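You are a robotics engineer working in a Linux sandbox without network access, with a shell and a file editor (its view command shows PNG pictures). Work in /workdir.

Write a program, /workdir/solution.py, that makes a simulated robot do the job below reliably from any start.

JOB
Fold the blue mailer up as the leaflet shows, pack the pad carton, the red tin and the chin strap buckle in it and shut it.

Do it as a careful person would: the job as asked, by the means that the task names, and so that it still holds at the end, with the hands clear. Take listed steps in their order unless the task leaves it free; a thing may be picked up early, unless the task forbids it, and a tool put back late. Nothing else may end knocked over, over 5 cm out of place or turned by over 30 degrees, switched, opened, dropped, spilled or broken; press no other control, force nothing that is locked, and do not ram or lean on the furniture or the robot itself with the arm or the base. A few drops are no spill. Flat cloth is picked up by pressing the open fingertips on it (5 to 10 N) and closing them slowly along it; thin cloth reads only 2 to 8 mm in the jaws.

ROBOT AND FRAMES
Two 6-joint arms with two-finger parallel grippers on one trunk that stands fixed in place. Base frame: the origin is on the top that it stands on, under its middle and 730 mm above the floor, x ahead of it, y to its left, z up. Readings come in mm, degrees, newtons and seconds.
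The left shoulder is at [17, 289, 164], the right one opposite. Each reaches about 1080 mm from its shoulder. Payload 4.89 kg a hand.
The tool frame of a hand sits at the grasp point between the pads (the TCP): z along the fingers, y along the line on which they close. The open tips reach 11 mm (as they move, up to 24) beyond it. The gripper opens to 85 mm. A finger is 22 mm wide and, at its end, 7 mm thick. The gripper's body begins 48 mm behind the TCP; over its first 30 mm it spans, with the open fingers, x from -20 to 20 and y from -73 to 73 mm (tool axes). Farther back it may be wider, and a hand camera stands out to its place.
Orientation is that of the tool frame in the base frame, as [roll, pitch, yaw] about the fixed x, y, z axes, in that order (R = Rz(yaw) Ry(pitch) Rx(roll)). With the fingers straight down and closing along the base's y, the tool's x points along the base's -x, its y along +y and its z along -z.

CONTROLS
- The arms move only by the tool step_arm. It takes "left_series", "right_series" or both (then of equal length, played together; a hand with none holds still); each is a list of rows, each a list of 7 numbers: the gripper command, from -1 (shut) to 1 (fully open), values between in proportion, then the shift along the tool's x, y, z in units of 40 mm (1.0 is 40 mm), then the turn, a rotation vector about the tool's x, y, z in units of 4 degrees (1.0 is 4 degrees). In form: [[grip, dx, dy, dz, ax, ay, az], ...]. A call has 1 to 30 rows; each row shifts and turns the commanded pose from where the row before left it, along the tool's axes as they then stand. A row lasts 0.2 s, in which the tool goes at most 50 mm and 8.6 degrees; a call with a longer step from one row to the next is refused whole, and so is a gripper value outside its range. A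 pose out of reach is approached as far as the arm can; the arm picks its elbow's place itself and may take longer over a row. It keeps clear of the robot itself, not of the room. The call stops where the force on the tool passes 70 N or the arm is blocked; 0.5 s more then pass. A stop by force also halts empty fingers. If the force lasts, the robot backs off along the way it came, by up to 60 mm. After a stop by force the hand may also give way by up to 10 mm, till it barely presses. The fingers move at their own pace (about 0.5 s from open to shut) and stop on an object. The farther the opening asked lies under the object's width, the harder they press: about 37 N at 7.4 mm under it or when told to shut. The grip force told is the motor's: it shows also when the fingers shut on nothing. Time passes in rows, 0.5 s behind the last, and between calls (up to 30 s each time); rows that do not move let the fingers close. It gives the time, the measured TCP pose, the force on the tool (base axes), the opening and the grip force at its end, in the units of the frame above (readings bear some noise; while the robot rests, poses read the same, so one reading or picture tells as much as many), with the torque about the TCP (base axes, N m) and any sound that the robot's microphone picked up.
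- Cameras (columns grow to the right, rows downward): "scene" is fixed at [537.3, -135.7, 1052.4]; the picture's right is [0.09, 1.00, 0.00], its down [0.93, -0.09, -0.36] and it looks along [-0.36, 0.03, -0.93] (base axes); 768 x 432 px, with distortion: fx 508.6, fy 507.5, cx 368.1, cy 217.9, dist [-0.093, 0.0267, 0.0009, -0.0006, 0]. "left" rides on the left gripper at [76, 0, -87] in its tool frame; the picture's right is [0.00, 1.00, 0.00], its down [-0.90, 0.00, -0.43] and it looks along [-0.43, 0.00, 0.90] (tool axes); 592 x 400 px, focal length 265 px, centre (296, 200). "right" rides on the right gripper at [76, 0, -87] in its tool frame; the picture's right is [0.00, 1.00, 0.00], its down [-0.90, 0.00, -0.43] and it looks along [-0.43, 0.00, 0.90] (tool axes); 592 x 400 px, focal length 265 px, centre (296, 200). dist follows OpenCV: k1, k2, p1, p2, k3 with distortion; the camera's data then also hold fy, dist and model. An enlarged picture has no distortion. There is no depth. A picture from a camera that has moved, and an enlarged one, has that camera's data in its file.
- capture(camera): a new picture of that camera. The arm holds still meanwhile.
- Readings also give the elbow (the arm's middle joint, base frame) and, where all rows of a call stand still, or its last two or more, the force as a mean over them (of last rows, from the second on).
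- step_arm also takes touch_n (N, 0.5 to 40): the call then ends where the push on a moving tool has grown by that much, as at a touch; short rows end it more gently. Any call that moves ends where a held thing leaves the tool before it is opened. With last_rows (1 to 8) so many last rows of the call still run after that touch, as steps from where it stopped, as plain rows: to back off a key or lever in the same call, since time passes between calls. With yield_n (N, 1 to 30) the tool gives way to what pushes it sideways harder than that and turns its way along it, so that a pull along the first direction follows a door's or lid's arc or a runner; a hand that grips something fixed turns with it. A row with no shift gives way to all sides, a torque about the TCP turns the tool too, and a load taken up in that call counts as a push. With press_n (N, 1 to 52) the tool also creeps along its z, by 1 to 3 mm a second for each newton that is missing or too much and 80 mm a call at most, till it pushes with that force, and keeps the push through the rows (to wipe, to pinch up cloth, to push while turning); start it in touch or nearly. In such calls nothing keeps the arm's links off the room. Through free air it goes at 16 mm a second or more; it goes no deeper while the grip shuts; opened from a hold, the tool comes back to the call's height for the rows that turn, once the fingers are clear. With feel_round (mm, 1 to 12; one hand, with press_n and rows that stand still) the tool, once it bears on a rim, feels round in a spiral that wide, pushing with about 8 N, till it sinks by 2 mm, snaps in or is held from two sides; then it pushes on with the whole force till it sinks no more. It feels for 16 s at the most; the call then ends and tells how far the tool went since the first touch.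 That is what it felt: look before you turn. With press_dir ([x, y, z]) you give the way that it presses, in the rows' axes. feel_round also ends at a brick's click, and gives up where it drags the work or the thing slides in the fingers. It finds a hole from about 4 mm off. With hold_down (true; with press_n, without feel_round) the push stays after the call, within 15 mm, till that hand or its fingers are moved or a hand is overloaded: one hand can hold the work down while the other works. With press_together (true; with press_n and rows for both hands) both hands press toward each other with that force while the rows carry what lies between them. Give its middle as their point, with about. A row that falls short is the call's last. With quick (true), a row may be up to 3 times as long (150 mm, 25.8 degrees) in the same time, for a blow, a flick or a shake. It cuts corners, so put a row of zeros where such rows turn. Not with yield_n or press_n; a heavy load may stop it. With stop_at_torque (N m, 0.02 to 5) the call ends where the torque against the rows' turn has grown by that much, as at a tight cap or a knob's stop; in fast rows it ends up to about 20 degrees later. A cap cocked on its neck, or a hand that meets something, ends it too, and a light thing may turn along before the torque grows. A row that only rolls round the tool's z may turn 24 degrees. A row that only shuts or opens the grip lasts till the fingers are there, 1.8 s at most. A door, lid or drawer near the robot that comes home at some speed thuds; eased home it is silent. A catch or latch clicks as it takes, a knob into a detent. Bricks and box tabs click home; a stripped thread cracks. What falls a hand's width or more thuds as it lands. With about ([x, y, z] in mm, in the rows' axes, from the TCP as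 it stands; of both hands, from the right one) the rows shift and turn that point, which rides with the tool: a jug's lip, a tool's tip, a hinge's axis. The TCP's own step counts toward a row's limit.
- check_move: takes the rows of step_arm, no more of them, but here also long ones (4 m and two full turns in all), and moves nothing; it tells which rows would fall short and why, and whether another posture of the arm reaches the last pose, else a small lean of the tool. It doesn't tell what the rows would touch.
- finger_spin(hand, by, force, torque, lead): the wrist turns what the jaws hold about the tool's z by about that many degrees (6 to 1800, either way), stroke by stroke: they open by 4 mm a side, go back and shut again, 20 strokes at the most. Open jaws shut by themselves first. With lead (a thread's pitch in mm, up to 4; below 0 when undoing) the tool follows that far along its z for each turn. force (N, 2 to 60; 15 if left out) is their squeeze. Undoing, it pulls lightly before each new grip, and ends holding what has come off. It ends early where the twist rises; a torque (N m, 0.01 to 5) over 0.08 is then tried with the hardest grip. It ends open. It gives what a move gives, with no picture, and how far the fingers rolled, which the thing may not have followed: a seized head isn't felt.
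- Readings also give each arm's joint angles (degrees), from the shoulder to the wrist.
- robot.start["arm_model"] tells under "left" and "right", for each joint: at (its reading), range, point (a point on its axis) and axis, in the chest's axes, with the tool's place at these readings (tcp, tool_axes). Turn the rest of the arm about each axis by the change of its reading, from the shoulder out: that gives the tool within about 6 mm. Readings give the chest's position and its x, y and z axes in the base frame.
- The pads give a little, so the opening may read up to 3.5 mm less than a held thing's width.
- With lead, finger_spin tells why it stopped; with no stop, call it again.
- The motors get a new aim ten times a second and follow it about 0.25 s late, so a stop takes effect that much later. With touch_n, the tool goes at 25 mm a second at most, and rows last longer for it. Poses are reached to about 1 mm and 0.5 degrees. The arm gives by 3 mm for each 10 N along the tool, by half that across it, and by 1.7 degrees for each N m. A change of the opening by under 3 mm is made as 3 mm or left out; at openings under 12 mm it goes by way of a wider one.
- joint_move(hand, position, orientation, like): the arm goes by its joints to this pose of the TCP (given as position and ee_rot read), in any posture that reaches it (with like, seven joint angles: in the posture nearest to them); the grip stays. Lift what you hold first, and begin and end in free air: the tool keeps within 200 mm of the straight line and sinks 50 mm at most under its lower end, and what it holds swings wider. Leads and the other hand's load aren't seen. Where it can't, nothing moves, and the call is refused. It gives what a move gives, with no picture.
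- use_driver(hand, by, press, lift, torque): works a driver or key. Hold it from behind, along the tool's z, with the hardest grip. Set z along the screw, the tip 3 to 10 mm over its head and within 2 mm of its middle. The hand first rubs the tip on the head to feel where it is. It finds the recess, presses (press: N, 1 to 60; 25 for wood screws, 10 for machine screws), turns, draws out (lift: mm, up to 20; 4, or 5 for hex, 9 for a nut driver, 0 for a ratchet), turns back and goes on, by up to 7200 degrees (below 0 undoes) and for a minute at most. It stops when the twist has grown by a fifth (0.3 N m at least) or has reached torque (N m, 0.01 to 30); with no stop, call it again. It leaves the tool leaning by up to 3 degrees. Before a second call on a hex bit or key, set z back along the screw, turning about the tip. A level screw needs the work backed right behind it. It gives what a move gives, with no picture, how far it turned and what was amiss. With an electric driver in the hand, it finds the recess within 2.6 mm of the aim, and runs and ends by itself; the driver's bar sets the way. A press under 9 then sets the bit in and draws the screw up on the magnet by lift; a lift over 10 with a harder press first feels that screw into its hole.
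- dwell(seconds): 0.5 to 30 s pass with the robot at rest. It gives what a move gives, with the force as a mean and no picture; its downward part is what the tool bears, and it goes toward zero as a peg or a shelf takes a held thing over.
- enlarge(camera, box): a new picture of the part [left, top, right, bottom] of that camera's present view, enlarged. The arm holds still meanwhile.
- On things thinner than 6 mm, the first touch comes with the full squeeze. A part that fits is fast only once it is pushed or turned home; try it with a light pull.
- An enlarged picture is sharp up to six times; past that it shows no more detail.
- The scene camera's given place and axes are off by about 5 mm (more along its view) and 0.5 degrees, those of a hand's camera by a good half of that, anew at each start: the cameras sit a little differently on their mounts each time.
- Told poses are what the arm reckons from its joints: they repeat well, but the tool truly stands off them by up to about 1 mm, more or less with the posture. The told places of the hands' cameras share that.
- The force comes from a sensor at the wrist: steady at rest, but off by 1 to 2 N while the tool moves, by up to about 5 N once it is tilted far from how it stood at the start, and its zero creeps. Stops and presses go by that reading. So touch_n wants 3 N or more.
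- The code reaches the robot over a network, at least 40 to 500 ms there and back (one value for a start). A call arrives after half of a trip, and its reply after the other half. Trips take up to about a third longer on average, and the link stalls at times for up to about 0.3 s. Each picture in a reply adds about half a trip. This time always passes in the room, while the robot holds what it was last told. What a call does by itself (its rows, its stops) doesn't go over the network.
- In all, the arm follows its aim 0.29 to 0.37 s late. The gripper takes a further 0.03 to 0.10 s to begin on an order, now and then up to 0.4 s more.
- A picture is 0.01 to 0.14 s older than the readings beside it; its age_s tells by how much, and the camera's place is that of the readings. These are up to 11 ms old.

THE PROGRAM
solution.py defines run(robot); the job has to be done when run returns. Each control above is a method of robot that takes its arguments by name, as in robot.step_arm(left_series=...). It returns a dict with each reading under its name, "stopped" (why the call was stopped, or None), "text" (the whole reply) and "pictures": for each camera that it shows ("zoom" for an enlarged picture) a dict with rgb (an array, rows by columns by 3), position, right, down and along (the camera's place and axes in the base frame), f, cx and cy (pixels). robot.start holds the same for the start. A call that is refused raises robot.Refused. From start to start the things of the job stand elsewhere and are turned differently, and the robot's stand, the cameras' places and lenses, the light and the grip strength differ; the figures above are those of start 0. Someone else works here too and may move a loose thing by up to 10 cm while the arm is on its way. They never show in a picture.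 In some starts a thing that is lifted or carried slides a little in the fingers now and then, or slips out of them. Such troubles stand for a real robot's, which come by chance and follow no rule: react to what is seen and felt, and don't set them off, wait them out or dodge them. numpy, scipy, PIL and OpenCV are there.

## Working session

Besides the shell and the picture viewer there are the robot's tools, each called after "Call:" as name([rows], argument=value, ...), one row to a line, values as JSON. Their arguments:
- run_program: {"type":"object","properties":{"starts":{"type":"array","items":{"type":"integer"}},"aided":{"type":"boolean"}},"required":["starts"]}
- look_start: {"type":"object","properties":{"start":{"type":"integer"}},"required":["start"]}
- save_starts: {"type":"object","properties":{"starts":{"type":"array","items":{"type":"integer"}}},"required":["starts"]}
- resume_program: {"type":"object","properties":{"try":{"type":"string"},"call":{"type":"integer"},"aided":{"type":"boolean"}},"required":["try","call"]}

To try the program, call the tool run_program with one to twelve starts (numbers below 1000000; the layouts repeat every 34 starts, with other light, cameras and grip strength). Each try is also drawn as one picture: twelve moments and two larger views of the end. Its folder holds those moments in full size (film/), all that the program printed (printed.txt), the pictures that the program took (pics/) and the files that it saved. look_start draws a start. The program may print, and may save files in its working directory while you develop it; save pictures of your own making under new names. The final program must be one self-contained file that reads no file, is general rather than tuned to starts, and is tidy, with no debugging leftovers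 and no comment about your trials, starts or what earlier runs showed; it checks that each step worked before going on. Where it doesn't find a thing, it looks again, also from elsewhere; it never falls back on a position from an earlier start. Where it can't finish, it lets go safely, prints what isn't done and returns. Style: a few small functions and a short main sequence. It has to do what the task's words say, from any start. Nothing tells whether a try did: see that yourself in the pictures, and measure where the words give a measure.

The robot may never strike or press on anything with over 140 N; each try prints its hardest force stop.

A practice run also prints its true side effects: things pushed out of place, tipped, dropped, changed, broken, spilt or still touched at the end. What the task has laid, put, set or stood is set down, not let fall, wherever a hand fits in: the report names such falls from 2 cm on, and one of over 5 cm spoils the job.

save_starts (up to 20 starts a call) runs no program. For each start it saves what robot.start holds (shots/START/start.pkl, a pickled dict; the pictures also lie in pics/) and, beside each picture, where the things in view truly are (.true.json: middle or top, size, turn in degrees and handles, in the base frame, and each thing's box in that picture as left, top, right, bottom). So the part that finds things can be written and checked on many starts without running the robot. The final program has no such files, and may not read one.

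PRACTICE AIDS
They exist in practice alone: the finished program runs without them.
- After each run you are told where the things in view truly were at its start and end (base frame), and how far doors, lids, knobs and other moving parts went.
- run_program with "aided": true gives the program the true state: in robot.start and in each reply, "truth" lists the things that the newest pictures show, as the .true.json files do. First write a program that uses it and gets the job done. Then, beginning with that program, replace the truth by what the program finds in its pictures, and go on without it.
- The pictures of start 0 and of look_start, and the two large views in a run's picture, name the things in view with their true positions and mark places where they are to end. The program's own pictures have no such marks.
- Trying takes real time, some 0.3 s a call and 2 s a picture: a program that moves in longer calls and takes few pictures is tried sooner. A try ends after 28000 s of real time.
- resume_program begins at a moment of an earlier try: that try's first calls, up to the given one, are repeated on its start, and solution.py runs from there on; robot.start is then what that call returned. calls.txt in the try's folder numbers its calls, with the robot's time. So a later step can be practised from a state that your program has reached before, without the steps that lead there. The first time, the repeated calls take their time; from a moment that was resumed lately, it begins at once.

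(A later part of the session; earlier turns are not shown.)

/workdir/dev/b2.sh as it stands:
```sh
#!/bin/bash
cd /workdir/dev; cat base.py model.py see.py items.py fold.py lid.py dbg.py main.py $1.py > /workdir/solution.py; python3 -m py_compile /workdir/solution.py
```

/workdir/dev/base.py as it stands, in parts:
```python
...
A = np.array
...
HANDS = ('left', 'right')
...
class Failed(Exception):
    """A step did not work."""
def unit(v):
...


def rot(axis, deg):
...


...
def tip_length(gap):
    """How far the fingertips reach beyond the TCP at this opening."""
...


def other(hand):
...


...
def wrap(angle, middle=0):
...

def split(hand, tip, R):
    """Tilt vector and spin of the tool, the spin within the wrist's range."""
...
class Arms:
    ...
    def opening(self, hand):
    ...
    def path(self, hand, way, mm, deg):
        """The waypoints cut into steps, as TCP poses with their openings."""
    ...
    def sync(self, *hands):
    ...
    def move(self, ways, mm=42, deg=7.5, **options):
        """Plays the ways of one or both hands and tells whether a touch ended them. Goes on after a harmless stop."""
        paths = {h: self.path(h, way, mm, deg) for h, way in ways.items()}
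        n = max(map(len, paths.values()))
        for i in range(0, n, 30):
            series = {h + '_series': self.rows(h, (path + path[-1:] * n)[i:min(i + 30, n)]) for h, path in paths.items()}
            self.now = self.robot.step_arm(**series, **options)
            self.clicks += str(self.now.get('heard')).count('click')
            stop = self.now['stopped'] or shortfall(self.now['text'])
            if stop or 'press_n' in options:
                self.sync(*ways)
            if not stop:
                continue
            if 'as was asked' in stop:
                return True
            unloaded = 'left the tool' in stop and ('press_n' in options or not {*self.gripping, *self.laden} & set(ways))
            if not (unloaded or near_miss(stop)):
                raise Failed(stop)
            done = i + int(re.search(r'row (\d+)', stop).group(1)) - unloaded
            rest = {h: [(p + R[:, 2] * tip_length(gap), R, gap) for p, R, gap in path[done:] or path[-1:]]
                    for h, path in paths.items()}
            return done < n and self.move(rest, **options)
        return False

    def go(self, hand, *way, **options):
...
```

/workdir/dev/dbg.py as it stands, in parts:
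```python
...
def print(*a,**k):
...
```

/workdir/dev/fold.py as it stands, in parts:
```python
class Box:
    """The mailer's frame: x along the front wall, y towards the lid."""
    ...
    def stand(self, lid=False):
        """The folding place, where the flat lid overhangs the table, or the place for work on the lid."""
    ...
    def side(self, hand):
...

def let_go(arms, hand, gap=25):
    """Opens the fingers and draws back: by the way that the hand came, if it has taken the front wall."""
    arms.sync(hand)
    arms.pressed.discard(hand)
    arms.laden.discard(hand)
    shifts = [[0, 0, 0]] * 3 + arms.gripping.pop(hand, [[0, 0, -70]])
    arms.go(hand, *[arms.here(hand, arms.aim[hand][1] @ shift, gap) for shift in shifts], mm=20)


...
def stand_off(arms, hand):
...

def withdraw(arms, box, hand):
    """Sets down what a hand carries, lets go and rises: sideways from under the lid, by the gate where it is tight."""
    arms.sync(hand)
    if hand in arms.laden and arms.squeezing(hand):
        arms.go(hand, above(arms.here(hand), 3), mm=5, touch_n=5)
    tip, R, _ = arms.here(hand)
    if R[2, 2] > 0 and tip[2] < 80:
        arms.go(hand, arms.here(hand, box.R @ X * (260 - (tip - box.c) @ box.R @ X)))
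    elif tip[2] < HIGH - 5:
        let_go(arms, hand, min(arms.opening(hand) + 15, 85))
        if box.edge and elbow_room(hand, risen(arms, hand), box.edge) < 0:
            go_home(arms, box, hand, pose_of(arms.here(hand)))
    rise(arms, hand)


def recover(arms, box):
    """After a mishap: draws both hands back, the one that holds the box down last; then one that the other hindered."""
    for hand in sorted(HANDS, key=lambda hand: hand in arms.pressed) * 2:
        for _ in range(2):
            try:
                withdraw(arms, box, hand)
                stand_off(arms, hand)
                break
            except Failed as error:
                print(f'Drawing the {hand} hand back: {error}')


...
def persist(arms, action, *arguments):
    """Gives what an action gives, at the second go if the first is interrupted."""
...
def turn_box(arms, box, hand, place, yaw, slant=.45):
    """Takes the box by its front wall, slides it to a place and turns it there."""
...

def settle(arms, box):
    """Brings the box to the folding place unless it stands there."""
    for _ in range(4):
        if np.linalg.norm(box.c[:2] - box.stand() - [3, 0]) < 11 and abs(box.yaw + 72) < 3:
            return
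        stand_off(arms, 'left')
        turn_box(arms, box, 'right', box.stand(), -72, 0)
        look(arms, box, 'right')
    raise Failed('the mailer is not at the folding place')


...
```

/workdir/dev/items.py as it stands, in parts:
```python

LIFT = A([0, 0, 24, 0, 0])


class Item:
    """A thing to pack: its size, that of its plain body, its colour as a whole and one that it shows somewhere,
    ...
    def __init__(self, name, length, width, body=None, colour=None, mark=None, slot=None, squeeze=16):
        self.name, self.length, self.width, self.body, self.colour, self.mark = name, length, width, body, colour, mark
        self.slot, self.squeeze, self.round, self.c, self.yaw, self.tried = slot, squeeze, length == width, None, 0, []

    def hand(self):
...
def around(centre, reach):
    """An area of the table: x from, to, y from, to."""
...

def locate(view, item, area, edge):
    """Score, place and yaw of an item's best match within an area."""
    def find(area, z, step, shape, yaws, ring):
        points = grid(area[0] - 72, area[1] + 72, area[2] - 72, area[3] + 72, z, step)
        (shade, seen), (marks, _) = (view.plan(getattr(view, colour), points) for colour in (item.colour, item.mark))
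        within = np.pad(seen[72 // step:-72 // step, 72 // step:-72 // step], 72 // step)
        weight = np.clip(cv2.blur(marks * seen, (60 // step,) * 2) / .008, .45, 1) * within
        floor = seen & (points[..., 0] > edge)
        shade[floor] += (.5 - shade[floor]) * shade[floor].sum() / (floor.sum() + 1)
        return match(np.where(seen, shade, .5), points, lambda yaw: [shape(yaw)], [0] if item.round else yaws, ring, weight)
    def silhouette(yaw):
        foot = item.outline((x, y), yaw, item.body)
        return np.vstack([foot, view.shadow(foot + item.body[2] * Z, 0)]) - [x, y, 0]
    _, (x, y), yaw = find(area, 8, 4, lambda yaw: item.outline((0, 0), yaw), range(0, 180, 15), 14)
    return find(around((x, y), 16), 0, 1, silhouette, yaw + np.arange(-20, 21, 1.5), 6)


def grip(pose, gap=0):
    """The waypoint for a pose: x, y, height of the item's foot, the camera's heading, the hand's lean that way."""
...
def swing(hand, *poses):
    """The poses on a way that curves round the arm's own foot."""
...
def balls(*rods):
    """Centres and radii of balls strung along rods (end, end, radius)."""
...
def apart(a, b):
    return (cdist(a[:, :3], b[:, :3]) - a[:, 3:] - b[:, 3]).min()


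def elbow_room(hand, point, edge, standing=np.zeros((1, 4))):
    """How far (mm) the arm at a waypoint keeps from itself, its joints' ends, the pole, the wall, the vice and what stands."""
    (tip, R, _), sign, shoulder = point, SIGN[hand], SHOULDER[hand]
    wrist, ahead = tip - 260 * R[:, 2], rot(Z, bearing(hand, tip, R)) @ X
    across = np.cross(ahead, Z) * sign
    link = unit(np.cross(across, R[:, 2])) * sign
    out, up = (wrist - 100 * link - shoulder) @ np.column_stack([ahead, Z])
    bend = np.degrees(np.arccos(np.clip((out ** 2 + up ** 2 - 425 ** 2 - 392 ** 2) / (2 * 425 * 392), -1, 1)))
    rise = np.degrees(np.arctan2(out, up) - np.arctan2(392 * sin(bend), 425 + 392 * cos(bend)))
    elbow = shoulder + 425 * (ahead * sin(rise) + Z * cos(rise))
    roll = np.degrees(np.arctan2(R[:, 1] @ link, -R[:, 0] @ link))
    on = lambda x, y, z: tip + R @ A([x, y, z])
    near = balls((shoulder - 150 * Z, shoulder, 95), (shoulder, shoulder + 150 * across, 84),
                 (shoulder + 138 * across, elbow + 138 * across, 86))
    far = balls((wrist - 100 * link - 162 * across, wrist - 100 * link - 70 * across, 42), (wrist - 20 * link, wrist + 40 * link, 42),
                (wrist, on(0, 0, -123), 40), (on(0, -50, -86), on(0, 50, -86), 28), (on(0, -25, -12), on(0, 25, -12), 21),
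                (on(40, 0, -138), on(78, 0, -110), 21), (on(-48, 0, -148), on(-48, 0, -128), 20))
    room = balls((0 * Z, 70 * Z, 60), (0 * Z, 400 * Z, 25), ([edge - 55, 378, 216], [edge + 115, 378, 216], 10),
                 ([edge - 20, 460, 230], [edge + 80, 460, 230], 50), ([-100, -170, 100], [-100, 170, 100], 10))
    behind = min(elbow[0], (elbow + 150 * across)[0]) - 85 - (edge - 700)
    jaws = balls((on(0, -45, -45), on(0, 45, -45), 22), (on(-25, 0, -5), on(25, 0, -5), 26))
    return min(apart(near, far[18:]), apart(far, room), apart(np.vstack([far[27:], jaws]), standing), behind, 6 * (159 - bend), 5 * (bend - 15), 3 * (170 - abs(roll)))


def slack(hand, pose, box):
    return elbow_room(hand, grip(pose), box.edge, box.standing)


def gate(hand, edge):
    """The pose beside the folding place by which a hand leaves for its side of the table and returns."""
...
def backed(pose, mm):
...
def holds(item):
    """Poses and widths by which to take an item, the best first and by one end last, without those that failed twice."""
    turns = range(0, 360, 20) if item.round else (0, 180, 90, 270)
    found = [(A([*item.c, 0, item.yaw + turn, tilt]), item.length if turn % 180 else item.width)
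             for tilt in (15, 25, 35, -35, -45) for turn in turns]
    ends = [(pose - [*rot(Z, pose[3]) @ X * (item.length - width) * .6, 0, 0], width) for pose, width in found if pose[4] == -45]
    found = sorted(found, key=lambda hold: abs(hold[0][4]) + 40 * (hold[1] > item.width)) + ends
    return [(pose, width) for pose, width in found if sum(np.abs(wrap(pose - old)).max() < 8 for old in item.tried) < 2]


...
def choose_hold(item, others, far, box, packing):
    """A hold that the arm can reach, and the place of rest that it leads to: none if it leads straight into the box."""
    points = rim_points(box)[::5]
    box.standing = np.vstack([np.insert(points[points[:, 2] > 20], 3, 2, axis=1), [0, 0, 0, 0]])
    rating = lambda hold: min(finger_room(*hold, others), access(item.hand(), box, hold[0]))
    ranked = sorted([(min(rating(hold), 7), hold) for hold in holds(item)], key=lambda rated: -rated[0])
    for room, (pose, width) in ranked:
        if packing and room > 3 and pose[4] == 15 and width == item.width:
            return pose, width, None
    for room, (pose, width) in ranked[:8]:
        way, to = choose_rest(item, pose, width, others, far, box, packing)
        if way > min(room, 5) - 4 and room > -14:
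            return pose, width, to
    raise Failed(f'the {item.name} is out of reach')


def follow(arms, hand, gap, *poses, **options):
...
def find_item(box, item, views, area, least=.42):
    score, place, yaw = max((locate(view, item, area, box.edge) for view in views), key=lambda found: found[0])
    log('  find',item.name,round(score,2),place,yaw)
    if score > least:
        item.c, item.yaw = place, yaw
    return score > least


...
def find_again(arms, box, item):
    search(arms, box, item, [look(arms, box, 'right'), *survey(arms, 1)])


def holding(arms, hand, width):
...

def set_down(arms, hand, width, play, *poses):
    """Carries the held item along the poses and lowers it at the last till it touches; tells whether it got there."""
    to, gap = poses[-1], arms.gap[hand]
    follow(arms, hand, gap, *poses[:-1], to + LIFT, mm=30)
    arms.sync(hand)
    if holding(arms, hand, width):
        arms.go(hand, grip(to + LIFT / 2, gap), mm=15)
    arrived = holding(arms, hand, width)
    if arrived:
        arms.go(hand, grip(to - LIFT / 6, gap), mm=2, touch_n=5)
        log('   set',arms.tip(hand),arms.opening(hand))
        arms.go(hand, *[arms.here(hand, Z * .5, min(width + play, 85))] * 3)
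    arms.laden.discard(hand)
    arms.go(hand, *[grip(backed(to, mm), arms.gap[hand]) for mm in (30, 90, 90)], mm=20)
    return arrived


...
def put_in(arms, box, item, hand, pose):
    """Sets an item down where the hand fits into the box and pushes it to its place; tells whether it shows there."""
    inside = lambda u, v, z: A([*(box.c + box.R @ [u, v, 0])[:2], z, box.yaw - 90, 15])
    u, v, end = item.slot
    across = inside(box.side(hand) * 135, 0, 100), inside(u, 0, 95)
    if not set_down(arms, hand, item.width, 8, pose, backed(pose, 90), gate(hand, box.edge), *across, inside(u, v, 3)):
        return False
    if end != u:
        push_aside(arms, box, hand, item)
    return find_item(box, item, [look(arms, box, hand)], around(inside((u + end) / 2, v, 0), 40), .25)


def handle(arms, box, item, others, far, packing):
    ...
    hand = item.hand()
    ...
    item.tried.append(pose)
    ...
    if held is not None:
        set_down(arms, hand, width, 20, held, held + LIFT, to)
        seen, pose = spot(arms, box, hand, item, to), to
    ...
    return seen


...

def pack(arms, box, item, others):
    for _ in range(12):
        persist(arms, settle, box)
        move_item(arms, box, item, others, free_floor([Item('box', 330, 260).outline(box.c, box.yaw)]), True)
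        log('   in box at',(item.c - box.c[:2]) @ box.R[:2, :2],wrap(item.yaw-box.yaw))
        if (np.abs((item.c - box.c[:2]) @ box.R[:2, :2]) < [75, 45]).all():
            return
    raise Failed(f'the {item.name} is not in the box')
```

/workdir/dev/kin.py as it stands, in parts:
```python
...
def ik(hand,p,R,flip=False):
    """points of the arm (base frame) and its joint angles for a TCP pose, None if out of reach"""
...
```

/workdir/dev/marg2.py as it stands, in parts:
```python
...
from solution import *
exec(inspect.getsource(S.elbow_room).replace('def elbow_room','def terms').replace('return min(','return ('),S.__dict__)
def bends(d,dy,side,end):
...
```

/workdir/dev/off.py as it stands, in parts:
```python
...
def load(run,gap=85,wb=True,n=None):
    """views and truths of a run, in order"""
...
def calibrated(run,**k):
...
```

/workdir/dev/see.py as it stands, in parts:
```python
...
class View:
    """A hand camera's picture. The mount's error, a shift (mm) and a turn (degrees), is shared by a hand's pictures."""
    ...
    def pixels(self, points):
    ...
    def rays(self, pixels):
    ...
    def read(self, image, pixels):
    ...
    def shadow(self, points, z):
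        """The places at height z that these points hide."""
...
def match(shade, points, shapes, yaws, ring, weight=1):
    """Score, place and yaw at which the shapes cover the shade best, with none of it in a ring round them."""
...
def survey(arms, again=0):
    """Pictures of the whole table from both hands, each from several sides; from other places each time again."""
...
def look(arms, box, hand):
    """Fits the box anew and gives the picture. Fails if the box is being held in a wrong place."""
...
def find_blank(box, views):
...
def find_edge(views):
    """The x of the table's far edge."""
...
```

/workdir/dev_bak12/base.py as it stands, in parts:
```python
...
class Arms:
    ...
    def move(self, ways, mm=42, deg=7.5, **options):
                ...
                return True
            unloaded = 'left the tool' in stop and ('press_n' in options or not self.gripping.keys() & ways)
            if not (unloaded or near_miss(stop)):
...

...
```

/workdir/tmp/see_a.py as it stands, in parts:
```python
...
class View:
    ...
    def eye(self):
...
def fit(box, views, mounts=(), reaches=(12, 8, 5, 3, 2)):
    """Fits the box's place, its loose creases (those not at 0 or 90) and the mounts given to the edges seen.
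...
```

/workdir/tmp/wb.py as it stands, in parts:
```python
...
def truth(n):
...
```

View /workdir/tmp/v.png

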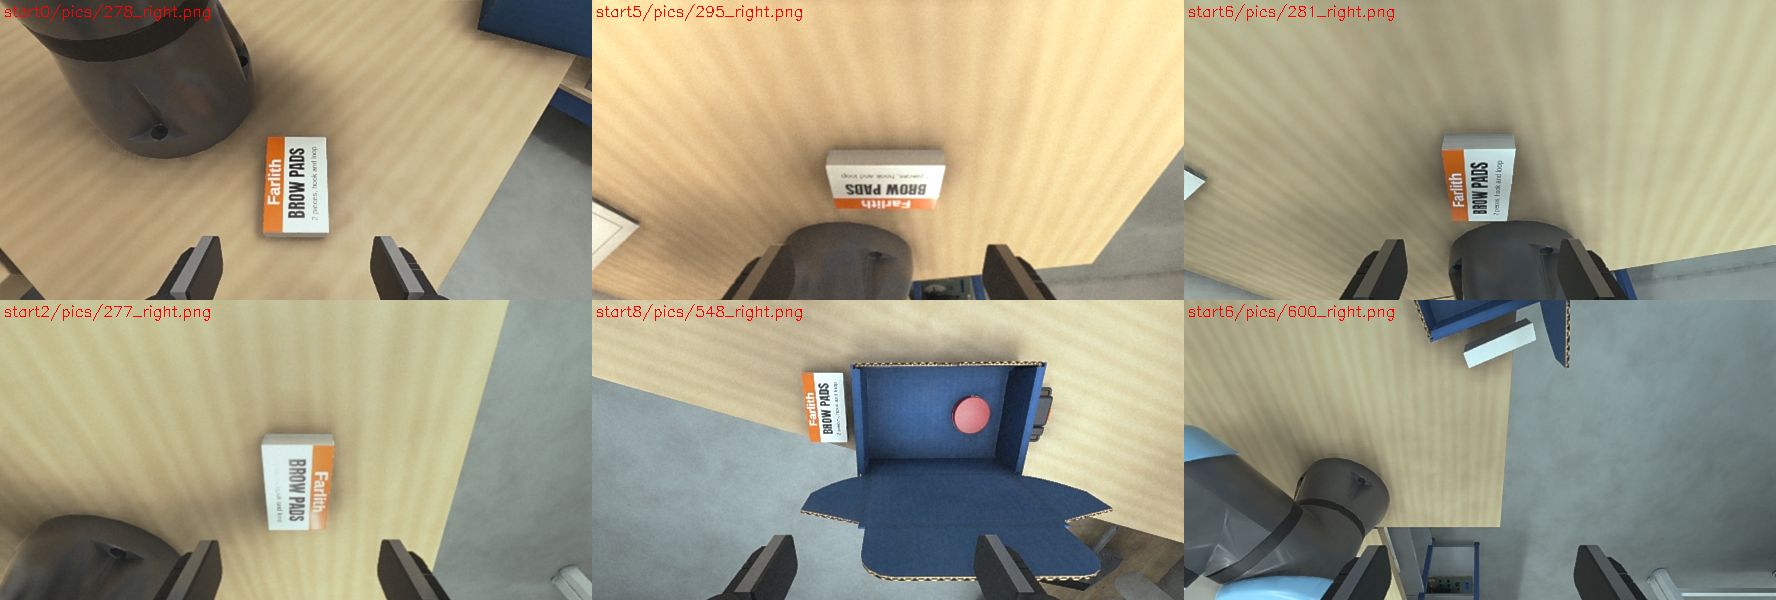

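```bash
cd /workdir/dev && sed -n 278,292p ../runs/096_start8/calls.txt | tr '\n' ';'; echo; python3 - <<'E'
from off import *
import inspect
src=open('items.py').read(); i=src.index('def elbow_room'); j=src.index('def slack'); exec(src[i:j].replace('def elbow_room','def terms').replace('return min(','return ('))
pose=A([346,-198,0,197.5,25.]); to=A([343,-300,0,74.5,25.])
P=swing('right',pose,pose+LIFT,to+LIFT)
print('self room standing behind bend straight roll')
for p in P: print(p,A(terms('right',grip(p),400)).round(0),'backed',A(terms('right',grip(backed(p,70)),400)).round(0)[[0,3,4]])
E
for n in 6 7 8 10; do echo == $n; grep -B3 -E "NOTE.*out of reach|STOP.*blocked" ../runs/096_start$n/log.txt | grep -E "^hold|NOTE|STOP" | cut -c1-150 | uniq | head -12; done
```

```text
278 670.2 s step_arm;279 670.3 s capture;280 678.0 s step_arm;281 683.8 s step_arm;282 685.2 s step_arm;283 687.4 s step_arm;284 687.5 s capture;285 688.7 s step_arm;286 693.0 s step_arm;287 695.5 s step_arm;288 698.0 s step_arm;289 700.6 s step_arm;290 702.3 s step_arm;291 703.9 s step_arm;292 704.0 s capture;
self room standing behind bend straight roll
[ 346.  -198.     0.   197.5   25. ] [ 87. 250. 318. 285. -11. 729. 504.] backed [82. 85. -6.]
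[ 346.  -198.    24.   197.5   25. ] [103. 251. 324. 220.  -4. 723. 504.] backed [80. 45. 10.]
[ 347.51 -211.39   24.    182.12   25.  ] [112. 236. 310. 217.   5. 716. 463.] backed [99. 61. 21.]
[ 348.45 -224.64   24.    166.75   25.  ] [128. 227. 302. 212.  18. 705. 410.] backed [126.  79.  40.]
[ 348.85 -237.72   24.    151.38   25.  ] [148. 226. 301. 207.  35. 691. 359.] backed [145.  97.  63.]
[ 348.7  -250.63   24.    136.     25.  ] [155. 234. 308. 207.  54. 675. 309.] backed [151. 115.  88.]
[ 348.03 -263.33   24.    120.62   25.  ] [156. 251. 325. 210.  74. 658. 261.] backed [160. 135. 113.]
[ 346.85 -275.8    24.    105.25   25.  ] [160. 276. 348. 218.  94. 642. 217.] backed [172. 156. 137.]
[ 345.17 -288.03   24.     89.88   25.  ] [166. 302. 375. 229. 111. 628. 176.] backed [183. 178. 159.]
[ 343.  -300.    24.    74.5   25. ] [174. 309. 382. 243. 125. 616. 139.] backed [192. 199. 176.]
== 6
hold red tin [240  51   0 260 -45] 44 [197 140   0 230 -45]
  NOTE 402 left hand out of reach, approached as far as the arm can: row 2 (row 2: the arm would meet the robot's body; short by 14.0 mm and 0.0 degre
hold red tin [240  52   0 140  35] 44 [217 140   0 200  35]
  NOTE 438 left hand out of reach, approached as far as the arm can: row 12 (row 12: the arm would meet the robot's body; short by 3.0 mm and 3.0 degr
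  NOTE 439 left hand out of reach, approached as far as the arm can: row 1 (row 1: the arm would meet the robot's body; short by 3.0 mm and 3.0 degree
  NOTE 441 left hand out of reach, approached as far as the arm can: row 1 (row 1: the arm would meet the robot's body; short by 11.0 mm and 2.0 degre
hold red tin [239  53   0 260 -45] 44 [197 140   0 230 -45]
  NOTE 469 left hand out of reach, approached as far as the arm can: row 2 (row 2: the arm would meet the robot's body; short by 12.0 mm and 0.0 degre
== 7
hold red tin [231  45   0 260 -45] 44 [191 140   0 230 -45]
  NOTE 410 left hand out of reach, approached as far as the arm can: row 1 (row 1: the arm would meet the robot's body; short by 5.0 mm and 0.0 degree
  NOTE 411 left hand out of reach, approached as far as the arm can: row 1 (row 1: the arm would meet the robot's body; short by 24.0 mm and 0.0 degre
== 8
hold pad carton [ 348.  -196.     0.   194.5   25. ] 48 [ 343.  -300.     0.    74.5   25. ]
  NOTE 285 right hand out of reach, approached as far as the arm can: row 1 (row 1: the arm would meet the robot's body; short by 11.0 mm and 2.0 degr
  STOP 286 stopped in row 7 (right hand): the arm was blocked (upper arm on something outside); the commanded pose is now the measured one
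  STOP 287 stopped in row 6 (right hand): the arm was blocked (upper arm on something outside); the commanded pose is now the measured one
  STOP 288 stopped in row 6 (right hand): the arm was blocked (upper arm on something outside); the commanded pose is now the measured one
  STOP 289 stopped in row 6 (right hand): the arm was blocked (upper arm on something outside); the commanded pose is now the measured one
hold pad carton [ 348. -196.    0.  196.   25.] 48 [ 343. -300.    0.   76.   25.]
  NOTE 315 right hand out of reach, approached as far as the arm can: row 1 (row 1: the arm would meet the robot's body; short by 14.0 mm and 2.0 degr
  STOP 316 stopped in row 7 (right hand): the arm was blocked (upper arm on something outside); the commanded pose is now the measured one
  STOP 317 stopped in row 6 (right hand): the arm was blocked (upper arm on something outside); the commanded pose is now the measured one
  STOP 318 stopped in row 6 (right hand): the arm was blocked (upper arm on something outside); the commanded pose is now the measured one
  STOP 319 stopped in row 6 (right hand): the arm was blocked (upper arm on something outside); the commanded pose is now the measured one
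== 10
  STOP 405 stopped in row 6 (left hand): the arm was blocked (forearm on something outside); the commanded pose is now the measured one
  STOP 406 stopped in row 5 (left hand): the arm was blocked; the commanded pose is now the measured one
  STOP 407 stopped in row 6 (left hand): the arm was blocked (forearm on something outside); the commanded pose is now the measured one
```

```bash
cd /workdir/dev && grep -B8 -m1 "STOP 405" ../runs/096_start10/log.txt | cut -c1-160; python3 - <<'E'
import json,glob
from off import *
print(json.load(open('/workdir/runs/096_start10/pics/000_scene.json'))['position'])
P=[]
for n in range(34):
    P.append(np.round(json.load(open(f'/workdir/shots/{n}/pics/000_scene.json'))['position']).astype(int).tolist())
print(P)
# vice jaw corners
V,M=load('095_start31',wb=False)
def tri(px):
    Aa=[];b=[]
    for v,p in zip(V,px):
        d=unit(v.rays(A([p],float))[0]); Q=np.eye(3)-np.outer(d,d); Aa.append(Q); b.append(Q@v.eye())
    x=np.linalg.lstsq(np.vstack(Aa),np.hstack(b),rcond=None)[0]; return x,[np.round(v.pixels(x)-p) for v,p in zip(V,px)]
print(tri([(241,244),(289,220),(205,205)])); print(tri([(356,243),(395,200),(308,220)]))
print('bar',tri([(228,155),(271,132),(204,118)]),tri([(369,156),(400,120),(325,134)]))
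print('bench corner',tri([(383,150),(403,125),(360,138)]))
E
python3 - <<'E'
import json,glob
T={}
for f in glob.glob('/workdir/shots/31/pics/*.true.json'):
    for t in json.load(open(f))['things']:
        if 'vice' in t['name']: print(t['name'],t['centre'])
E
```

```text
   in box at [-126.    -1.2] 72.27709858972236
hold red tin [288  60   0 260 -45] 44 [245 140   0 230 -45]
  find red tin 0.73 [287  57] 0
#400 gripped 40.0 t=901 l[-123.8 -2.3 14.1] F[2.6 -0.8 -0.7] g44.0 | M[328.0 -56.0 2.0] -75.0 tilt 0 B=89 F=89 lI=92 lO=90 lT=88 lW=-1 rBE=90 rI=91 rT=88
  MOVED 401 red tin [288.0, 60.0, 12.0] 21.0 -> [248.0, 143.0, 36.0] -9.0 0
  MOVED 402 red tin [248.0, 143.0, 36.0] -9.0 -> [248.0, 143.0, 23.0] -9.0 0
  MOVED 403 red tin [248.0, 143.0, 23.0] -9.0 -> [248.0, 143.0, 9.0] -9.0 0
   set [246.3 140.4  11.3] 44.0
  STOP 405 stopped in row 6 (left hand): the arm was blocked (forearm on something outside); the commanded pose is now the measured one
[459.5, 576.3, 835.5]
[[537, -136, 1052], [372, -50, 1147], [345, 14, 1085], [448, 58, 1133], [545, 17, 1004], [624, 499, 885], [322, -74, 1067], [500, 55, 1034], [583, 720, 674], [662, 594, 657], [460, 576, 836], [511, 619, 642], [366, 58, 1177], [750, 551, 594], [357, 34, 1085], [378, -18, 1138], [611, 606, 700], [678, 387, 844], [322, -74, 1108], [804, 554, 818], [522, 72, 1098], [330, -138, 1074], [452, 274, 1402], [664, 582, 620], [688, 700, 974], [917, 666, 1520], [482, 293, 1006], [479, 126, 1011], [480, 0, 1150], [379, 24, 1078], [400, 188, 1101], [397, 550, 656], [406, -168, 1070], [611, 589, 646]]
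(array([497.18, 452.1 , 301.3 ]), [array([1., 1.]), array([-1.,  0.]), array([ 0., -1.])])
(array([350.95, 446.03, 299.96]), [array([ 2., -0.]), array([-1.,  2.]), array([-0., -2.])])
bar (array([507.25, 375.96, 216.64]), [array([ 1., -1.]), array([-0., -0.]), array([-1.,  1.])]) (array([343.64, 375.47, 219.19]), [array([ 0., -0.]), array([-0.,  0.]), array([ 0., -0.])])
bench corner (array([302.34, 423.42, 176.37]), [array([3., 3.]), array([-1., -6.]), array([-3.,  3.])])
```

```bash
cd /workdir/dev && cat kin.py | head -40; python3 - <<'E'
from off import *
import kin
to=A([245,140,0,230,-45.])
for mm in (0,30,50,70,90):
    tip,R,_=grip(backed(to,mm)); q,c=kin.ik('left',tip-R[:,2]*tip_length(64),R)
    print(mm,round(elbow_room('left',grip(backed(to,mm)),400)),[(a.round(),b.round(),r) for a,b,r in c[2:5]])
E
```

```text
import numpy as np
A=np.array
def ik(hand,p,R,flip=False):
    """points of the arm (base frame) and its joint angles for a TCP pose, None if out of reach"""
    s=1 if hand=='right' else -1
    b=A([60.,-420*s,164.]); w=p-R[:,2]*242; d=w-b; r=np.hypot(d[0],d[1])
    if r<135: return None
    az=np.arctan2(d[1],d[0])-s*np.arcsin(134/r)
    e=A([np.cos(az),np.sin(az),0]); n=s*A([-np.sin(az),np.cos(az),0]); up=A([0,0,1.])
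    k=np.cross(n,R[:,2])*(-s); 
    if np.linalg.norm(k)<1e-6: return None
    k=k/np.linalg.norm(k)*(-1 if flip else 1)
    w1=w-100*k; x,z=(w1-b)@e,w1[2]-164; D=np.hypot(x,z)
    c=(D*D-425**2-392.2**2)/(2*425*392.2)
    if abs(c)>1: return None
    q3=np.arccos(c); q2=np.arctan2(x,z)-np.arctan2(392.2*np.sin(q3),425+392.2*c)
    el=b+425*(np.sin(q2)*e+np.cos(q2)*up)
    q4=np.degrees(q2+q3+np.arctan2(k@up,k@e)); q4=(q4+80)%360-80
    q5=np.degrees(np.arccos(np.clip(R[:,2]@n,-1,1)))*(-1 if flip else 1)
    q6=np.degrees(np.arctan2(R[:,1]@k,-R[:,0]@k))*s
    q=A([np.degrees(az)*s,np.degrees(q2),np.degrees(q3),q4,q5,q6])
    caps=[(b-[0,0,150],b+[0,0,10],66),(b,b+150*n,62),(b+138*n,el+138*n,52),(el+150*n,el+5*n,62),(el+7*n,w1-127*n,44),
          (w1-162*n,w1-70*n,42),(w1-20*k,w1+40*k,42),(w-20*R[:,2],p-R[:,2]*105,42)]
    return q,caps
def segdist(a,b,c,d):
    t=np.linspace(0,1,12)[:,None]; P=a+(b-a)*t; v=d-c
    u=np.clip((P-c)@v/(v@v),0,1)[:,None]; return np.linalg.norm(P-c-u*v,axis=1).min()
def handcaps(p,R):
    L=lambda *x:p+R@A(x,float)
    return [(L(0,-48,-68),L(0,48,-68),20),(L(0,0,-50),L(0,0,10),16),(L(40,0,-120),L(78,0,-92),18),(L(-48,0,-130),L(-48,0,-110),20)]
POLE=[(A([0,0,0.]),A([0,0,60.]),55),(A([0,0,0.]),A([0,0,1000.]),22)]
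def clear(c1,c2):
    return min((segdist(a,b,c,d)-r-s,i,j) for i,(a,b,r) in enumerate(c1) for j,(c,d,s) in enumerate(c2))
if __name__=='__main__':
    from scipy.spatial.transform import Rotation as Rot
    np.set_printoptions(suppress=True,precision=1)
    for h,p,e,q in [('left',[287.8,118.2,171.1],[-150,.1,174.2],[10.7,-25.5,141.5,118.9,60.1,5.6]),('right',[424.4,-20.1,170.4],[150,.1,173.9],[21.2,2.4,124.3,141.6,63.7,30.7]),('left',[548.7,116.8,269.4],[180,0,180],[18.3,10,90.5,100.5,90,18.3])]:
        print(ik(h,A(p),Rot.from_euler('xyz',e,degrees=True).as_matrix())[0],q)
0 10 [(array([ 58., 282., 164.]), array([ 81., 282., 588.]), 52), (array([ 81., 270., 588.]), array([ 83., 415., 588.]), 62), (array([ 83., 413., 588.]), array([281., 409., 250.]), 44)]
30 10 [(array([ 65., 282., 164.]), array([ 62., 282., 589.]), 52), (array([ 62., 270., 589.]), array([ 57., 415., 589.]), 62), (array([ 57., 413., 589.]), array([289., 421., 273.]), 44)]
50 13 [(array([ 69., 282., 164.]), array([ 52., 281., 589.]), 52), (array([ 53., 269., 589.]), array([ 43., 414., 589.]), 62), (array([ 43., 412., 589.]), array([295., 429., 289.]), 44)]
70 4 [(array([ 74., 283., 164.]), array([ 46., 280., 588.]), 52), (array([ 47., 268., 588.]), array([ 32., 412., 588.]), 62), (array([ 32., 410., 588.]), array([302., 437., 304.]), 44)]
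90 -3 [(array([ 78., 283., 164.]), array([ 41., 278., 587.]), 52), (array([ 43., 266., 587.]), array([ 24., 410., 587.]), 62), (array([ 24., 408., 587.]), array([308., 445., 319.]), 44)]
```

```bash
cd /workdir/dev && python3 - <<'E'
def sub(p,*pairs):
    s=open(p).read()
    for a,b in pairs:
        assert s.count(a)==1,(p,a); s=s.replace(a,b)
    open(p,'w').write(s)
sub('base.py',("not {*self.gripping, *self.laden} & set(ways))","not self.gripping.keys() & ways)"))
sub('fold.py',
('''def let_go(arms, hand, gap=25):''','''def let_go(arms, hand, gap=25, back=70):'''),
("arms.gripping.pop(hand, [[0, 0, -70]])","arms.gripping.pop(hand, [[0, 0, -back]])"),
("def withdraw(arms, box, hand):","def withdraw(arms, box, hand, back):"),
("let_go(arms, hand, min(arms.opening(hand) + 15, 85))","let_go(arms, hand, min(arms.opening(hand) + 15, 85), back)"),
('''        for _ in range(2):
            try:
                withdraw(arms, box, hand)
''','''        for back in (70, 0):
            try:
                withdraw(arms, box, hand, back)
'''),
('''def settle(arms, box):
    """Brings the box to the folding place unless it stands there."""
    for _ in range(4):
        if np.linalg.norm(box.c[:2] - box.stand() - [3, 0]) < 11 and abs(box.yaw + 72) < 3:
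            return
        stand_off(arms, 'left')
        turn_box(arms, box, 'right', box.stand(), -72, 0)
        look(arms, box, 'right')
''','''def settle(arms, box, aside=0):
    """Brings the box to the folding place, or so far to the left of it, unless it stands there."""
    place = box.stand() + [0, aside]
    for _ in range(4):
        if np.linalg.norm(box.c[:2] - place - [3, 0]) < 11 and abs(box.yaw + 72) < 3:
            return
        hand = 'left' if 'lid' in box.angles and min(box.c[1], place[1]) < -100 else 'right'
        stand_off(arms, other(hand))
        turn_box(arms, box, hand, place, -72, 0)
        look(arms, box, hand)
'''))
sub('items.py',
("LIFT = A([0, 0, 24, 0, 0])\n","LIFT = A([0, 0, 24, 0, 0])\nWALL_TOP = 66\n"),
('''        self.slot, self.squeeze, self.round, self.c, self.yaw, self.tried = slot, squeeze, length == width, None, 0, []
''','''        self.slot, self.squeeze, self.round = slot, squeeze, length == width
        self.c, self.z, self.yaw, self.tried, self.slipped = None, 0, 0, [], False
'''),
('''def locate(view, item, area, edge):
    """Score, place and yaw of an item's best match within an area."""''','''def locate(view, item, area, edge, level=0):
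    """Score, place and yaw of an item's best match within an area. One that has slipped may lie with its mark down."""'''),
("/ .008, .45, 1) * within","/ .008, .8 if item.slipped else .45, 1) * within"),
("view.shadow(foot + item.body[2] * Z, 0)])","view.shadow(foot + (level + item.body[2]) * Z, level)])"),
("find(area, 8, 4, lambda","find(area, level + 8, 4, lambda"),
("return find(around((x, y), 16), 0, 1,","return find(around((x, y), 16), level, 1,"),
('''    room = balls((0 * Z, 70 * Z, 60), (0 * Z, 400 * Z, 25), ([edge - 55, 378, 216], [edge + 115, 378, 216], 10),
                 ([edge - 20, 460, 230], [edge + 80, 460, 230], 50), ([-100, -170, 100], [-100, 170, 100], 10))
''','''    room = balls((0 * Z, 70 * Z, 60), (0 * Z, 400 * Z, 25), ([-100, -170, 100], [-100, 170, 100], 10))
    vice = balls(([edge - 55, 378, 216], [edge + 115, 378, 216], 10), ([edge - 20, 460, 230], [edge + 80, 460, 230], 50),
                 ([edge - 35, 465, 285], [edge + 85, 465, 285], 35), ([edge - 35, 465, 285], [edge - 35, 620, 285], 35))
'''),
('''    return min(apart(near, far[18:]), apart(far, room), apart(np.vstack([far[27:], jaws]), standing), behind, 6 * (159 - bend), 5 * (bend - 15), 3 * (170 - abs(roll)))
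''','''    furniture = min(apart(far, vice), behind)
    return min(apart(near, far[18:]), apart(far, room), furniture, 4 * furniture, apart(np.vstack([far[27:], jaws]), standing),
               6 * (159 - bend), 5 * (bend - 15), 3 * (170 - abs(roll)))
'''),
("found = [(A([*item.c, 0, item.yaw + turn, tilt])","found = [(A([*item.c, item.z, item.yaw + turn, tilt])"),
("points[points[:, 2] > 20]","points[points[:, 2] > item.z + 20]"),
('''    score, place, yaw = max((locate(view, item, area, box.edge) for view in views), key=lambda found: found[0])
    log('  find',item.name,round(score,2),place,yaw)
    if score > least:
        item.c, item.yaw = place, yaw
''','''    """Looks for an item within an area; for one that has slipped, on top of the box's side walls too."""
    areas = [(area, 0)] + [(around(box.c + box.R @ X * u, 20), WALL_TOP) for u in (-90, 90) if item.slipped and 'lid' in box.angles]
    found = [(*locate(view, item, area, box.edge, level), level) for view in views for area, level in areas]
    score, place, yaw, level = max(found, key=lambda entry: entry[0])
    log('  find',item.name,round(score,2),place,yaw,level)
    if score > least:
        item.c, item.yaw, item.z = place, yaw, level
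'''),
("[look(arms, box, 'right'), *survey(arms, 1)]","[look(arms, box, hand) for hand in HANDS] + survey(arms, 1)"),
('''def set_down(arms, hand, width, play, *poses):
    """Carries the held item along the poses and lowers it at the last till it touches; tells whether it got there."""
    to, gap = poses[-1], arms.gap[hand]
    follow(arms, hand, gap, *poses[:-1], to + LIFT, mm=30)
    arms.sync(hand)
    if holding(arms, hand, width):
        arms.go(hand, grip(to + LIFT / 2, gap), mm=15)
    arrived = holding(arms, hand, width)
    if arrived:
        arms.go(hand, grip(to - LIFT / 6, gap), mm=2, touch_n=5)
''','''def carry(arms, item, hand, width, *poses):
    """Carries the held item along the poses; tells whether it is still in the fingers."""
    follow(arms, hand, arms.gap[hand], *poses, mm=30)
    arms.sync(hand)
    if not holding(arms, hand, width):
        print(f'The {item.name} has slipped from the fingers.')
        item.slipped = True
        arms.laden.discard(hand)
    return hand in arms.laden


def set_down(arms, item, hand, width, play, *poses):
    """Carries the held item along the poses and lowers it at the last till it touches; tells whether it got there."""
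    to = poses[-1]
    arrived = carry(arms, item, hand, width, *poses[:-1], to + LIFT)
    if arrived:
        arms.go(hand, grip(to - LIFT / 6, arms.gap[hand]), mm=2, touch_n=5)
'''),
('''    across = inside(box.side(hand) * 135, 0, 100), inside(u, 0, 95)
    if not set_down(arms, hand, item.width, 8, pose, backed(pose, 90), gate(hand, box.edge), *across, inside(u, v, 3)):
        return False
''','''    way = pose, backed(pose, 90), gate(hand, box.edge), inside(box.side(hand) * 135, -15, 100), inside(u, 0, 95)
    if not (carry(arms, item, hand, item.width, *way) and set_down(arms, item, hand, item.width, 8, way[-1], inside(u, v, 3))):
        return False
'''),
("set_down(arms, hand, width, 20, held, held + LIFT, to)","set_down(arms, item, hand, width, 20, held, held + LIFT, to)"),
('''def pack(arms, box, item, others):
    for _ in range(12):
        persist(arms, settle, box)
''','''def make_room(arms, box, item):
    """Brings the box to its place; or aside, if the item lies so close to a side wall there that no hand fits in between."""
    u, v = (item.c - box.stand()) @ rot(Z, -72)[:2, :2]
    settle(arms, box, 70 * np.sign(u) if 85 < abs(u) < 180 and abs(v) < 80 and not item.z else 0)


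def pack(arms, box, item, others):
    for _ in range(12):
        persist(arms, make_room, box, item)
'''),
("< [75, 45]).all():\n            return\n    raise Failed(f'the {item.name} is not in the box')","< [75, 45]).all() and not item.z:\n            return\n    raise Failed(f'the {item.name} is not in the box')"))
E
cat > ../tmp/drops.py <<'E'
import sys; sys.path[:0]=['/workdir/dev']
from off import *
import re
cv2.setNumThreads(1)
log=lambda *a:0
import off; off.log=log
IT={'pad carton':Item('pad carton', 80, 48, (80, 48, 17), 'white', 'orange'),'red tin':Item('red tin', 44, 44, (44, 44, 17), 'red', 'red'),'chin strap buckle':Item('chin strap buckle', 67, 37, (62, 30, 13), 'black', 'orange')}
for n in sys.argv[1:]:
    run=f'096_start{n}'; V=calibrated(run); calls=[json.loads(l)[0] for l in open(f'/workdir/runs/{run}/truth.txt')]
    caps=[l.split() for l in open(f'/workdir/runs/{run}/calls.txt')]; 
    js=sorted([f for f in glob.glob(f'/workdir/runs/{run}/pics/*.png') if '000_' not in f],key=lambda f:int(os.path.basename(f).split('_')[0]))
    callof=dict(zip(js,[int(c[0]) for c in caps if c[3]=='capture']))
    TT={json.loads(l)[0]:{t['name']:t for t in json.loads(l)[1]} for l in open(f'/workdir/runs/{run}/truth.txt')}
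    edge=find_edge(V[:8])
    for l in open(f'/workdir/runs/{run}/log.txt'):
        m=re.match(r'DROP #(\d+) u0 \S+ (.*) at \[(.*?)\] yaw (\S+) tilt (\S+)',l)
        if not m: continue
        k=int(m[1]); it=IT[m[2]]; it.slipped=True; d=A(m[3].split(),float)
        W=[v for v in V if callof[v.file]>k][:9]; T=next(TT[callof[v.file]] for v in W if 'blue mailer' in TT.get(callof[v.file],{}))['blue mailer']
        box=Box(); box.place(T['centre'],wrap(2*(T['yaw']+72))/2-72); box.edge=edge; true=(box.c+box.R@d)[:2]
        F=[(*locate(v,it,(-30,edge,-530,530),edge),0) for v in W]; G=[(*locate(v,it,around(box.c+box.R@X*u,20),edge,66),66) for v in W for u in(-90,90)]
        good=max([f[0] for f in F if np.linalg.norm(f[1]-true)<15],default=0); bad=max([f for f in F if np.linalg.norm(f[1]-true)>=15],key=lambda f:f[0],default=(0,true))
        print(n,m[2][-6:],d.round(),'tilt',m[5],f'good {good:.2f} bad {bad[0]:.2f} off {np.linalg.norm(bad[1]-true):.0f} wall {max(g[0] for g in G):.2f}',flush=True)
E
cd ..; time (python3 tmp/drops.py 0 2 3 4 5 12 > tmp/d1.txt 2>&1 & python3 tmp/drops.py 6 7 8 9 10 > tmp/d2.txt 2>&1; wait); cat tmp/d1.txt tmp/d2.txt | sed 's/\. / /g'
```

```text
0 carton [151  11   9.] tilt 180 good 0.53 bad 0.44 off 730 wall 0.43
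0 ed tin [-127   -2    9.] tilt 180 good 0.85 bad 0.10 off 437 wall 0.63
0 ed tin [-54   1  12.] tilt 0 good 0.76 bad 0.19 off 23 wall 0.68
0 buckle [-200  -26    8.] tilt 180 good 0.69 bad 0.32 off 226 wall 0.31
0 buckle [-117    1    8.] tilt 180 good 0.67 bad 0.52 off 17 wall 0.63
6 carton [111   1  25.] tilt 67 good 0.59 bad 0.45 off 340 wall 0.39
6 ed tin [-119   -2    9.] tilt 0 good 0.69 bad 0.10 off 428 wall 0.55
6 buckle [-253  -16    8.] tilt 0 good 0.75 bad 0.35 off 701 wall 0.30
6 buckle [-170  -29    8.] tilt 180 good 0.71 bad 0.35 off 617 wall 0.50
6 buckle [-122   40   16.] tilt 159 good 0.68 bad 0.35 off 593 wall 0.44
7 carton [41  5 12.] tilt 180 good 0.69 bad 0.43 off 288 wall 0.33
7 ed tin [-117   -7    9.] tilt 0 good 0.78 bad 0.11 off 16 wall 0.61
7 buckle [-136    4    8.] tilt 180 good 0.40 bad 0.64 off 19 wall 0.58
8 carton [135 -10   9.] tilt 0 good 0.73 bad 0.45 off 388 wall 0.41
8 ed tin [-42  -1  12.] tilt 180 good 0.84 bad 0.10 off 213 wall 0.69
8 buckle [-123    1    8.] tilt 0 good 0.69 bad 0.32 off 270 wall 0.55
8 buckle [-111    2   18.] tilt 53 good 0.71 bad 0.36 off 271 wall 0.56
9 carton [148 -19   9.] tilt 180 good 0.65 bad 0.48 off 403 wall 0.40
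9 ed tin [-123   -2    9.] tilt 0 good 0.78 bad 0.09 off 557 wall 0.57
9 ed tin [-151   -2    9.] tilt 180 good 0.84 bad 0.09 off 584 wall 0.59
9 buckle [-121  -22    8.] tilt 0 good 0.60 bad 0.33 off 573 wall 0.46
9 buckle [-86  -0  11.] tilt 0 good 0.00 bad 0.66 off 34 wall 0.44
10 carton [152   6   9.] tilt 180 good 0.54 bad 0.47 off 414 wall 0.42
10 ed tin [-124   -2    9.] tilt 0 good 0.72 bad 0.09 off 463 wall 0.52
10 ed tin [-150    5    9.] tilt 180 good 0.84 bad 0.08 off 592 wall 0.59
10 ed tin [-147   -6    9.] tilt 0 good 0.81 bad 0.09 off 580 wall 0.59
10 buckle [-109    4   18.] tilt 122 good 0.51 bad 0.51 off 485 wall 0.38
real	1m33.581s
user	1m34.268s
sys	0m13.753s
```

```bash
cd /workdir/dev && python3 - <<'E'
def sub(p,*pairs):
    s=open(p).read()
    for a,b in pairs:
        assert s.count(a)==1,(p,a); s=s.replace(a,b)
    open(p,'w').write(s)
sub('items.py',
('''def locate(view, item, area, edge, level=0):
    """Score, place and yaw of an item's best match within an area. One that has slipped may lie with its mark down."""''','''def locate(view, item, area, edge, level=0, unmarked=.45):
    """Score, place and yaw of an item's best match within an area and on a level; it counts less without its mark."""'''),
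("/ .008, .8 if item.slipped else .45, 1) * within","/ .008, unmarked, 1) * within"))
sub('../tmp/drops.py',
("V=calibrated(run);","V,M=load(run,n=8); b0=Box(); find_blank(b0,V); fit(b0,V,list(M.values())); G0={v.hand:v.gain for v in V};"),
("W=[v for v in V if callof[v.file]>k][:9];","W=[one(f) for f in [f for f in js if callof[f]>k and 'scene' not in f][:9]];"),
("F=[(*locate(v,it,(-30,edge,-530,530),edge),0) for v in W];","F=[(*locate(v,it,around(box.c,190),edge,0,1),0) for v in W];"),
("for n in sys.argv[1:]:","""def one(f):
    p=json.load(open(f[:-4]+'.json')); p['rgb']=cv2.imread(f)[:,:,::-1]; h='left' if 'left' in f else 'right'; v=View(p,85,M[h],G0[h]); v.file=f; return v
for n in sys.argv[1:]:"""),
("wall {max(g[0] for g in G):.2f}'","wall {np.sort([g[0] for g in G])[::-1][:3]}'"))
E
cd ..; time (python3 tmp/drops.py 0 2 3 4 5 12 > tmp/d1.txt 2>&1 & python3 tmp/drops.py 6 7 8 9 10 > tmp/d2.txt 2>&1; wait); cat tmp/d1.txt tmp/d2.txt | sed 's/\. / /g' | grep -v "tin" | sort -k2,2 -s
```

```text
0 buckle [-200  -26    8.] tilt 180 good 0.69 bad 0.18 off 185 wall [0.31 0.11 0.09]
0 buckle [-117    1    8.] tilt 180 good 0.67 bad 0.52 off 17 wall [0.63 0.46 0.29]
2 buckle [-116    3    8.] tilt 0 good 0.56 bad 0.31 off 146 wall [0.46 0.42 0.17]
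3 buckle [-117   -7    8.] tilt 0 good 0.64 bad 0.23 off 164 wall [0.59 0.54 0.15]
5 buckle [-120  -28    8.] tilt 0 good 0.64 bad 0.26 off 156 wall [0.49 0.37 0.31]
12 buckle [-121    5    8.] tilt 0 good 0.68 bad 0.17 off 167 wall [0.67 0.44 0.18]
6 buckle [-253  -16    8.] tilt 0 good 0.00 bad 0.42 off 370 wall [0.17 0.15 0.13]
6 buckle [-170  -29    8.] tilt 180 good 0.71 bad 0.28 off 283 wall [0.5  0.49 0.48]
6 buckle [-122   40   16.] tilt 159 good 0.68 bad 0.41 off 237 wall [0.44 0.36 0.26]
7 buckle [-136    4    8.] tilt 180 good 0.40 bad 0.64 off 19 wall [0.58 0.51 0.41]
8 buckle [-123    1    8.] tilt 0 good 0.69 bad 0.31 off 271 wall [0.55 0.33 0.31]
8 buckle [-111    2   18.] tilt 53 good 0.71 bad 0.35 off 22 wall [0.56 0.5  0.25]
9 buckle [-121  -22    8.] tilt 0 good 0.60 bad 0.32 off 168 wall [0.46 0.38 0.16]
9 buckle [-86  -0  11.] tilt 0 good 0.00 bad 0.68 off 34 wall [0.44 0.14 0.1 ]
10 buckle [-109    4   18.] tilt 122 good 0.51 bad 0.39 off 202 wall [0.38 0.35 0.15]
0 carton [151  11   9.] tilt 180 good 0.66 bad 0.29 off 26 wall [0.24 0.22 0.21]
2 carton [89  5 75.] tilt 0 good 0.47 bad 0.57 off 40 wall [0.59 0.53 0.49]
3 carton [146   3   9.] tilt 180 good 0.67 bad 0.26 off 39 wall [0.22 0.22 0.21]
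4 carton [141   2   9.] tilt 180 good 0.69 bad 0.33 off 22 wall [0.24 0.23 0.22]
5 carton [39  6 12.] tilt 180 good 0.85 bad 0.53 off 31 wall [0.19 0.18 0.16]
12 carton [132   3   9.] tilt 0 good 0.62 bad 0.32 off 29 wall [0.5  0.49 0.48]
12 carton [142   2   9.] tilt 180 good 0.72 bad 0.45 off 16 wall [0.24 0.23 0.22]
6 carton [111   1  25.] tilt 67 good 0.59 bad 0.30 off 40 wall [0.39 0.36 0.29]
7 carton [41  5 12.] tilt 180 good 0.86 bad 0.43 off 36 wall [0.19 0.16 0.15]
8 carton [135 -10   9.] tilt 0 good 0.73 bad 0.28 off 95 wall [0.41 0.41 0.39]
9 carton [148 -19   9.] tilt 180 good 0.81 bad 0.30 off 111 wall [0.22 0.17 0.17]
10 carton [152   6   9.] tilt 180 good 0.67 bad 0.32 off 116 wall [0.24 0.2  0.19]
real	0m57.514s
user	1m51.334s
sys	0m0.547s
```

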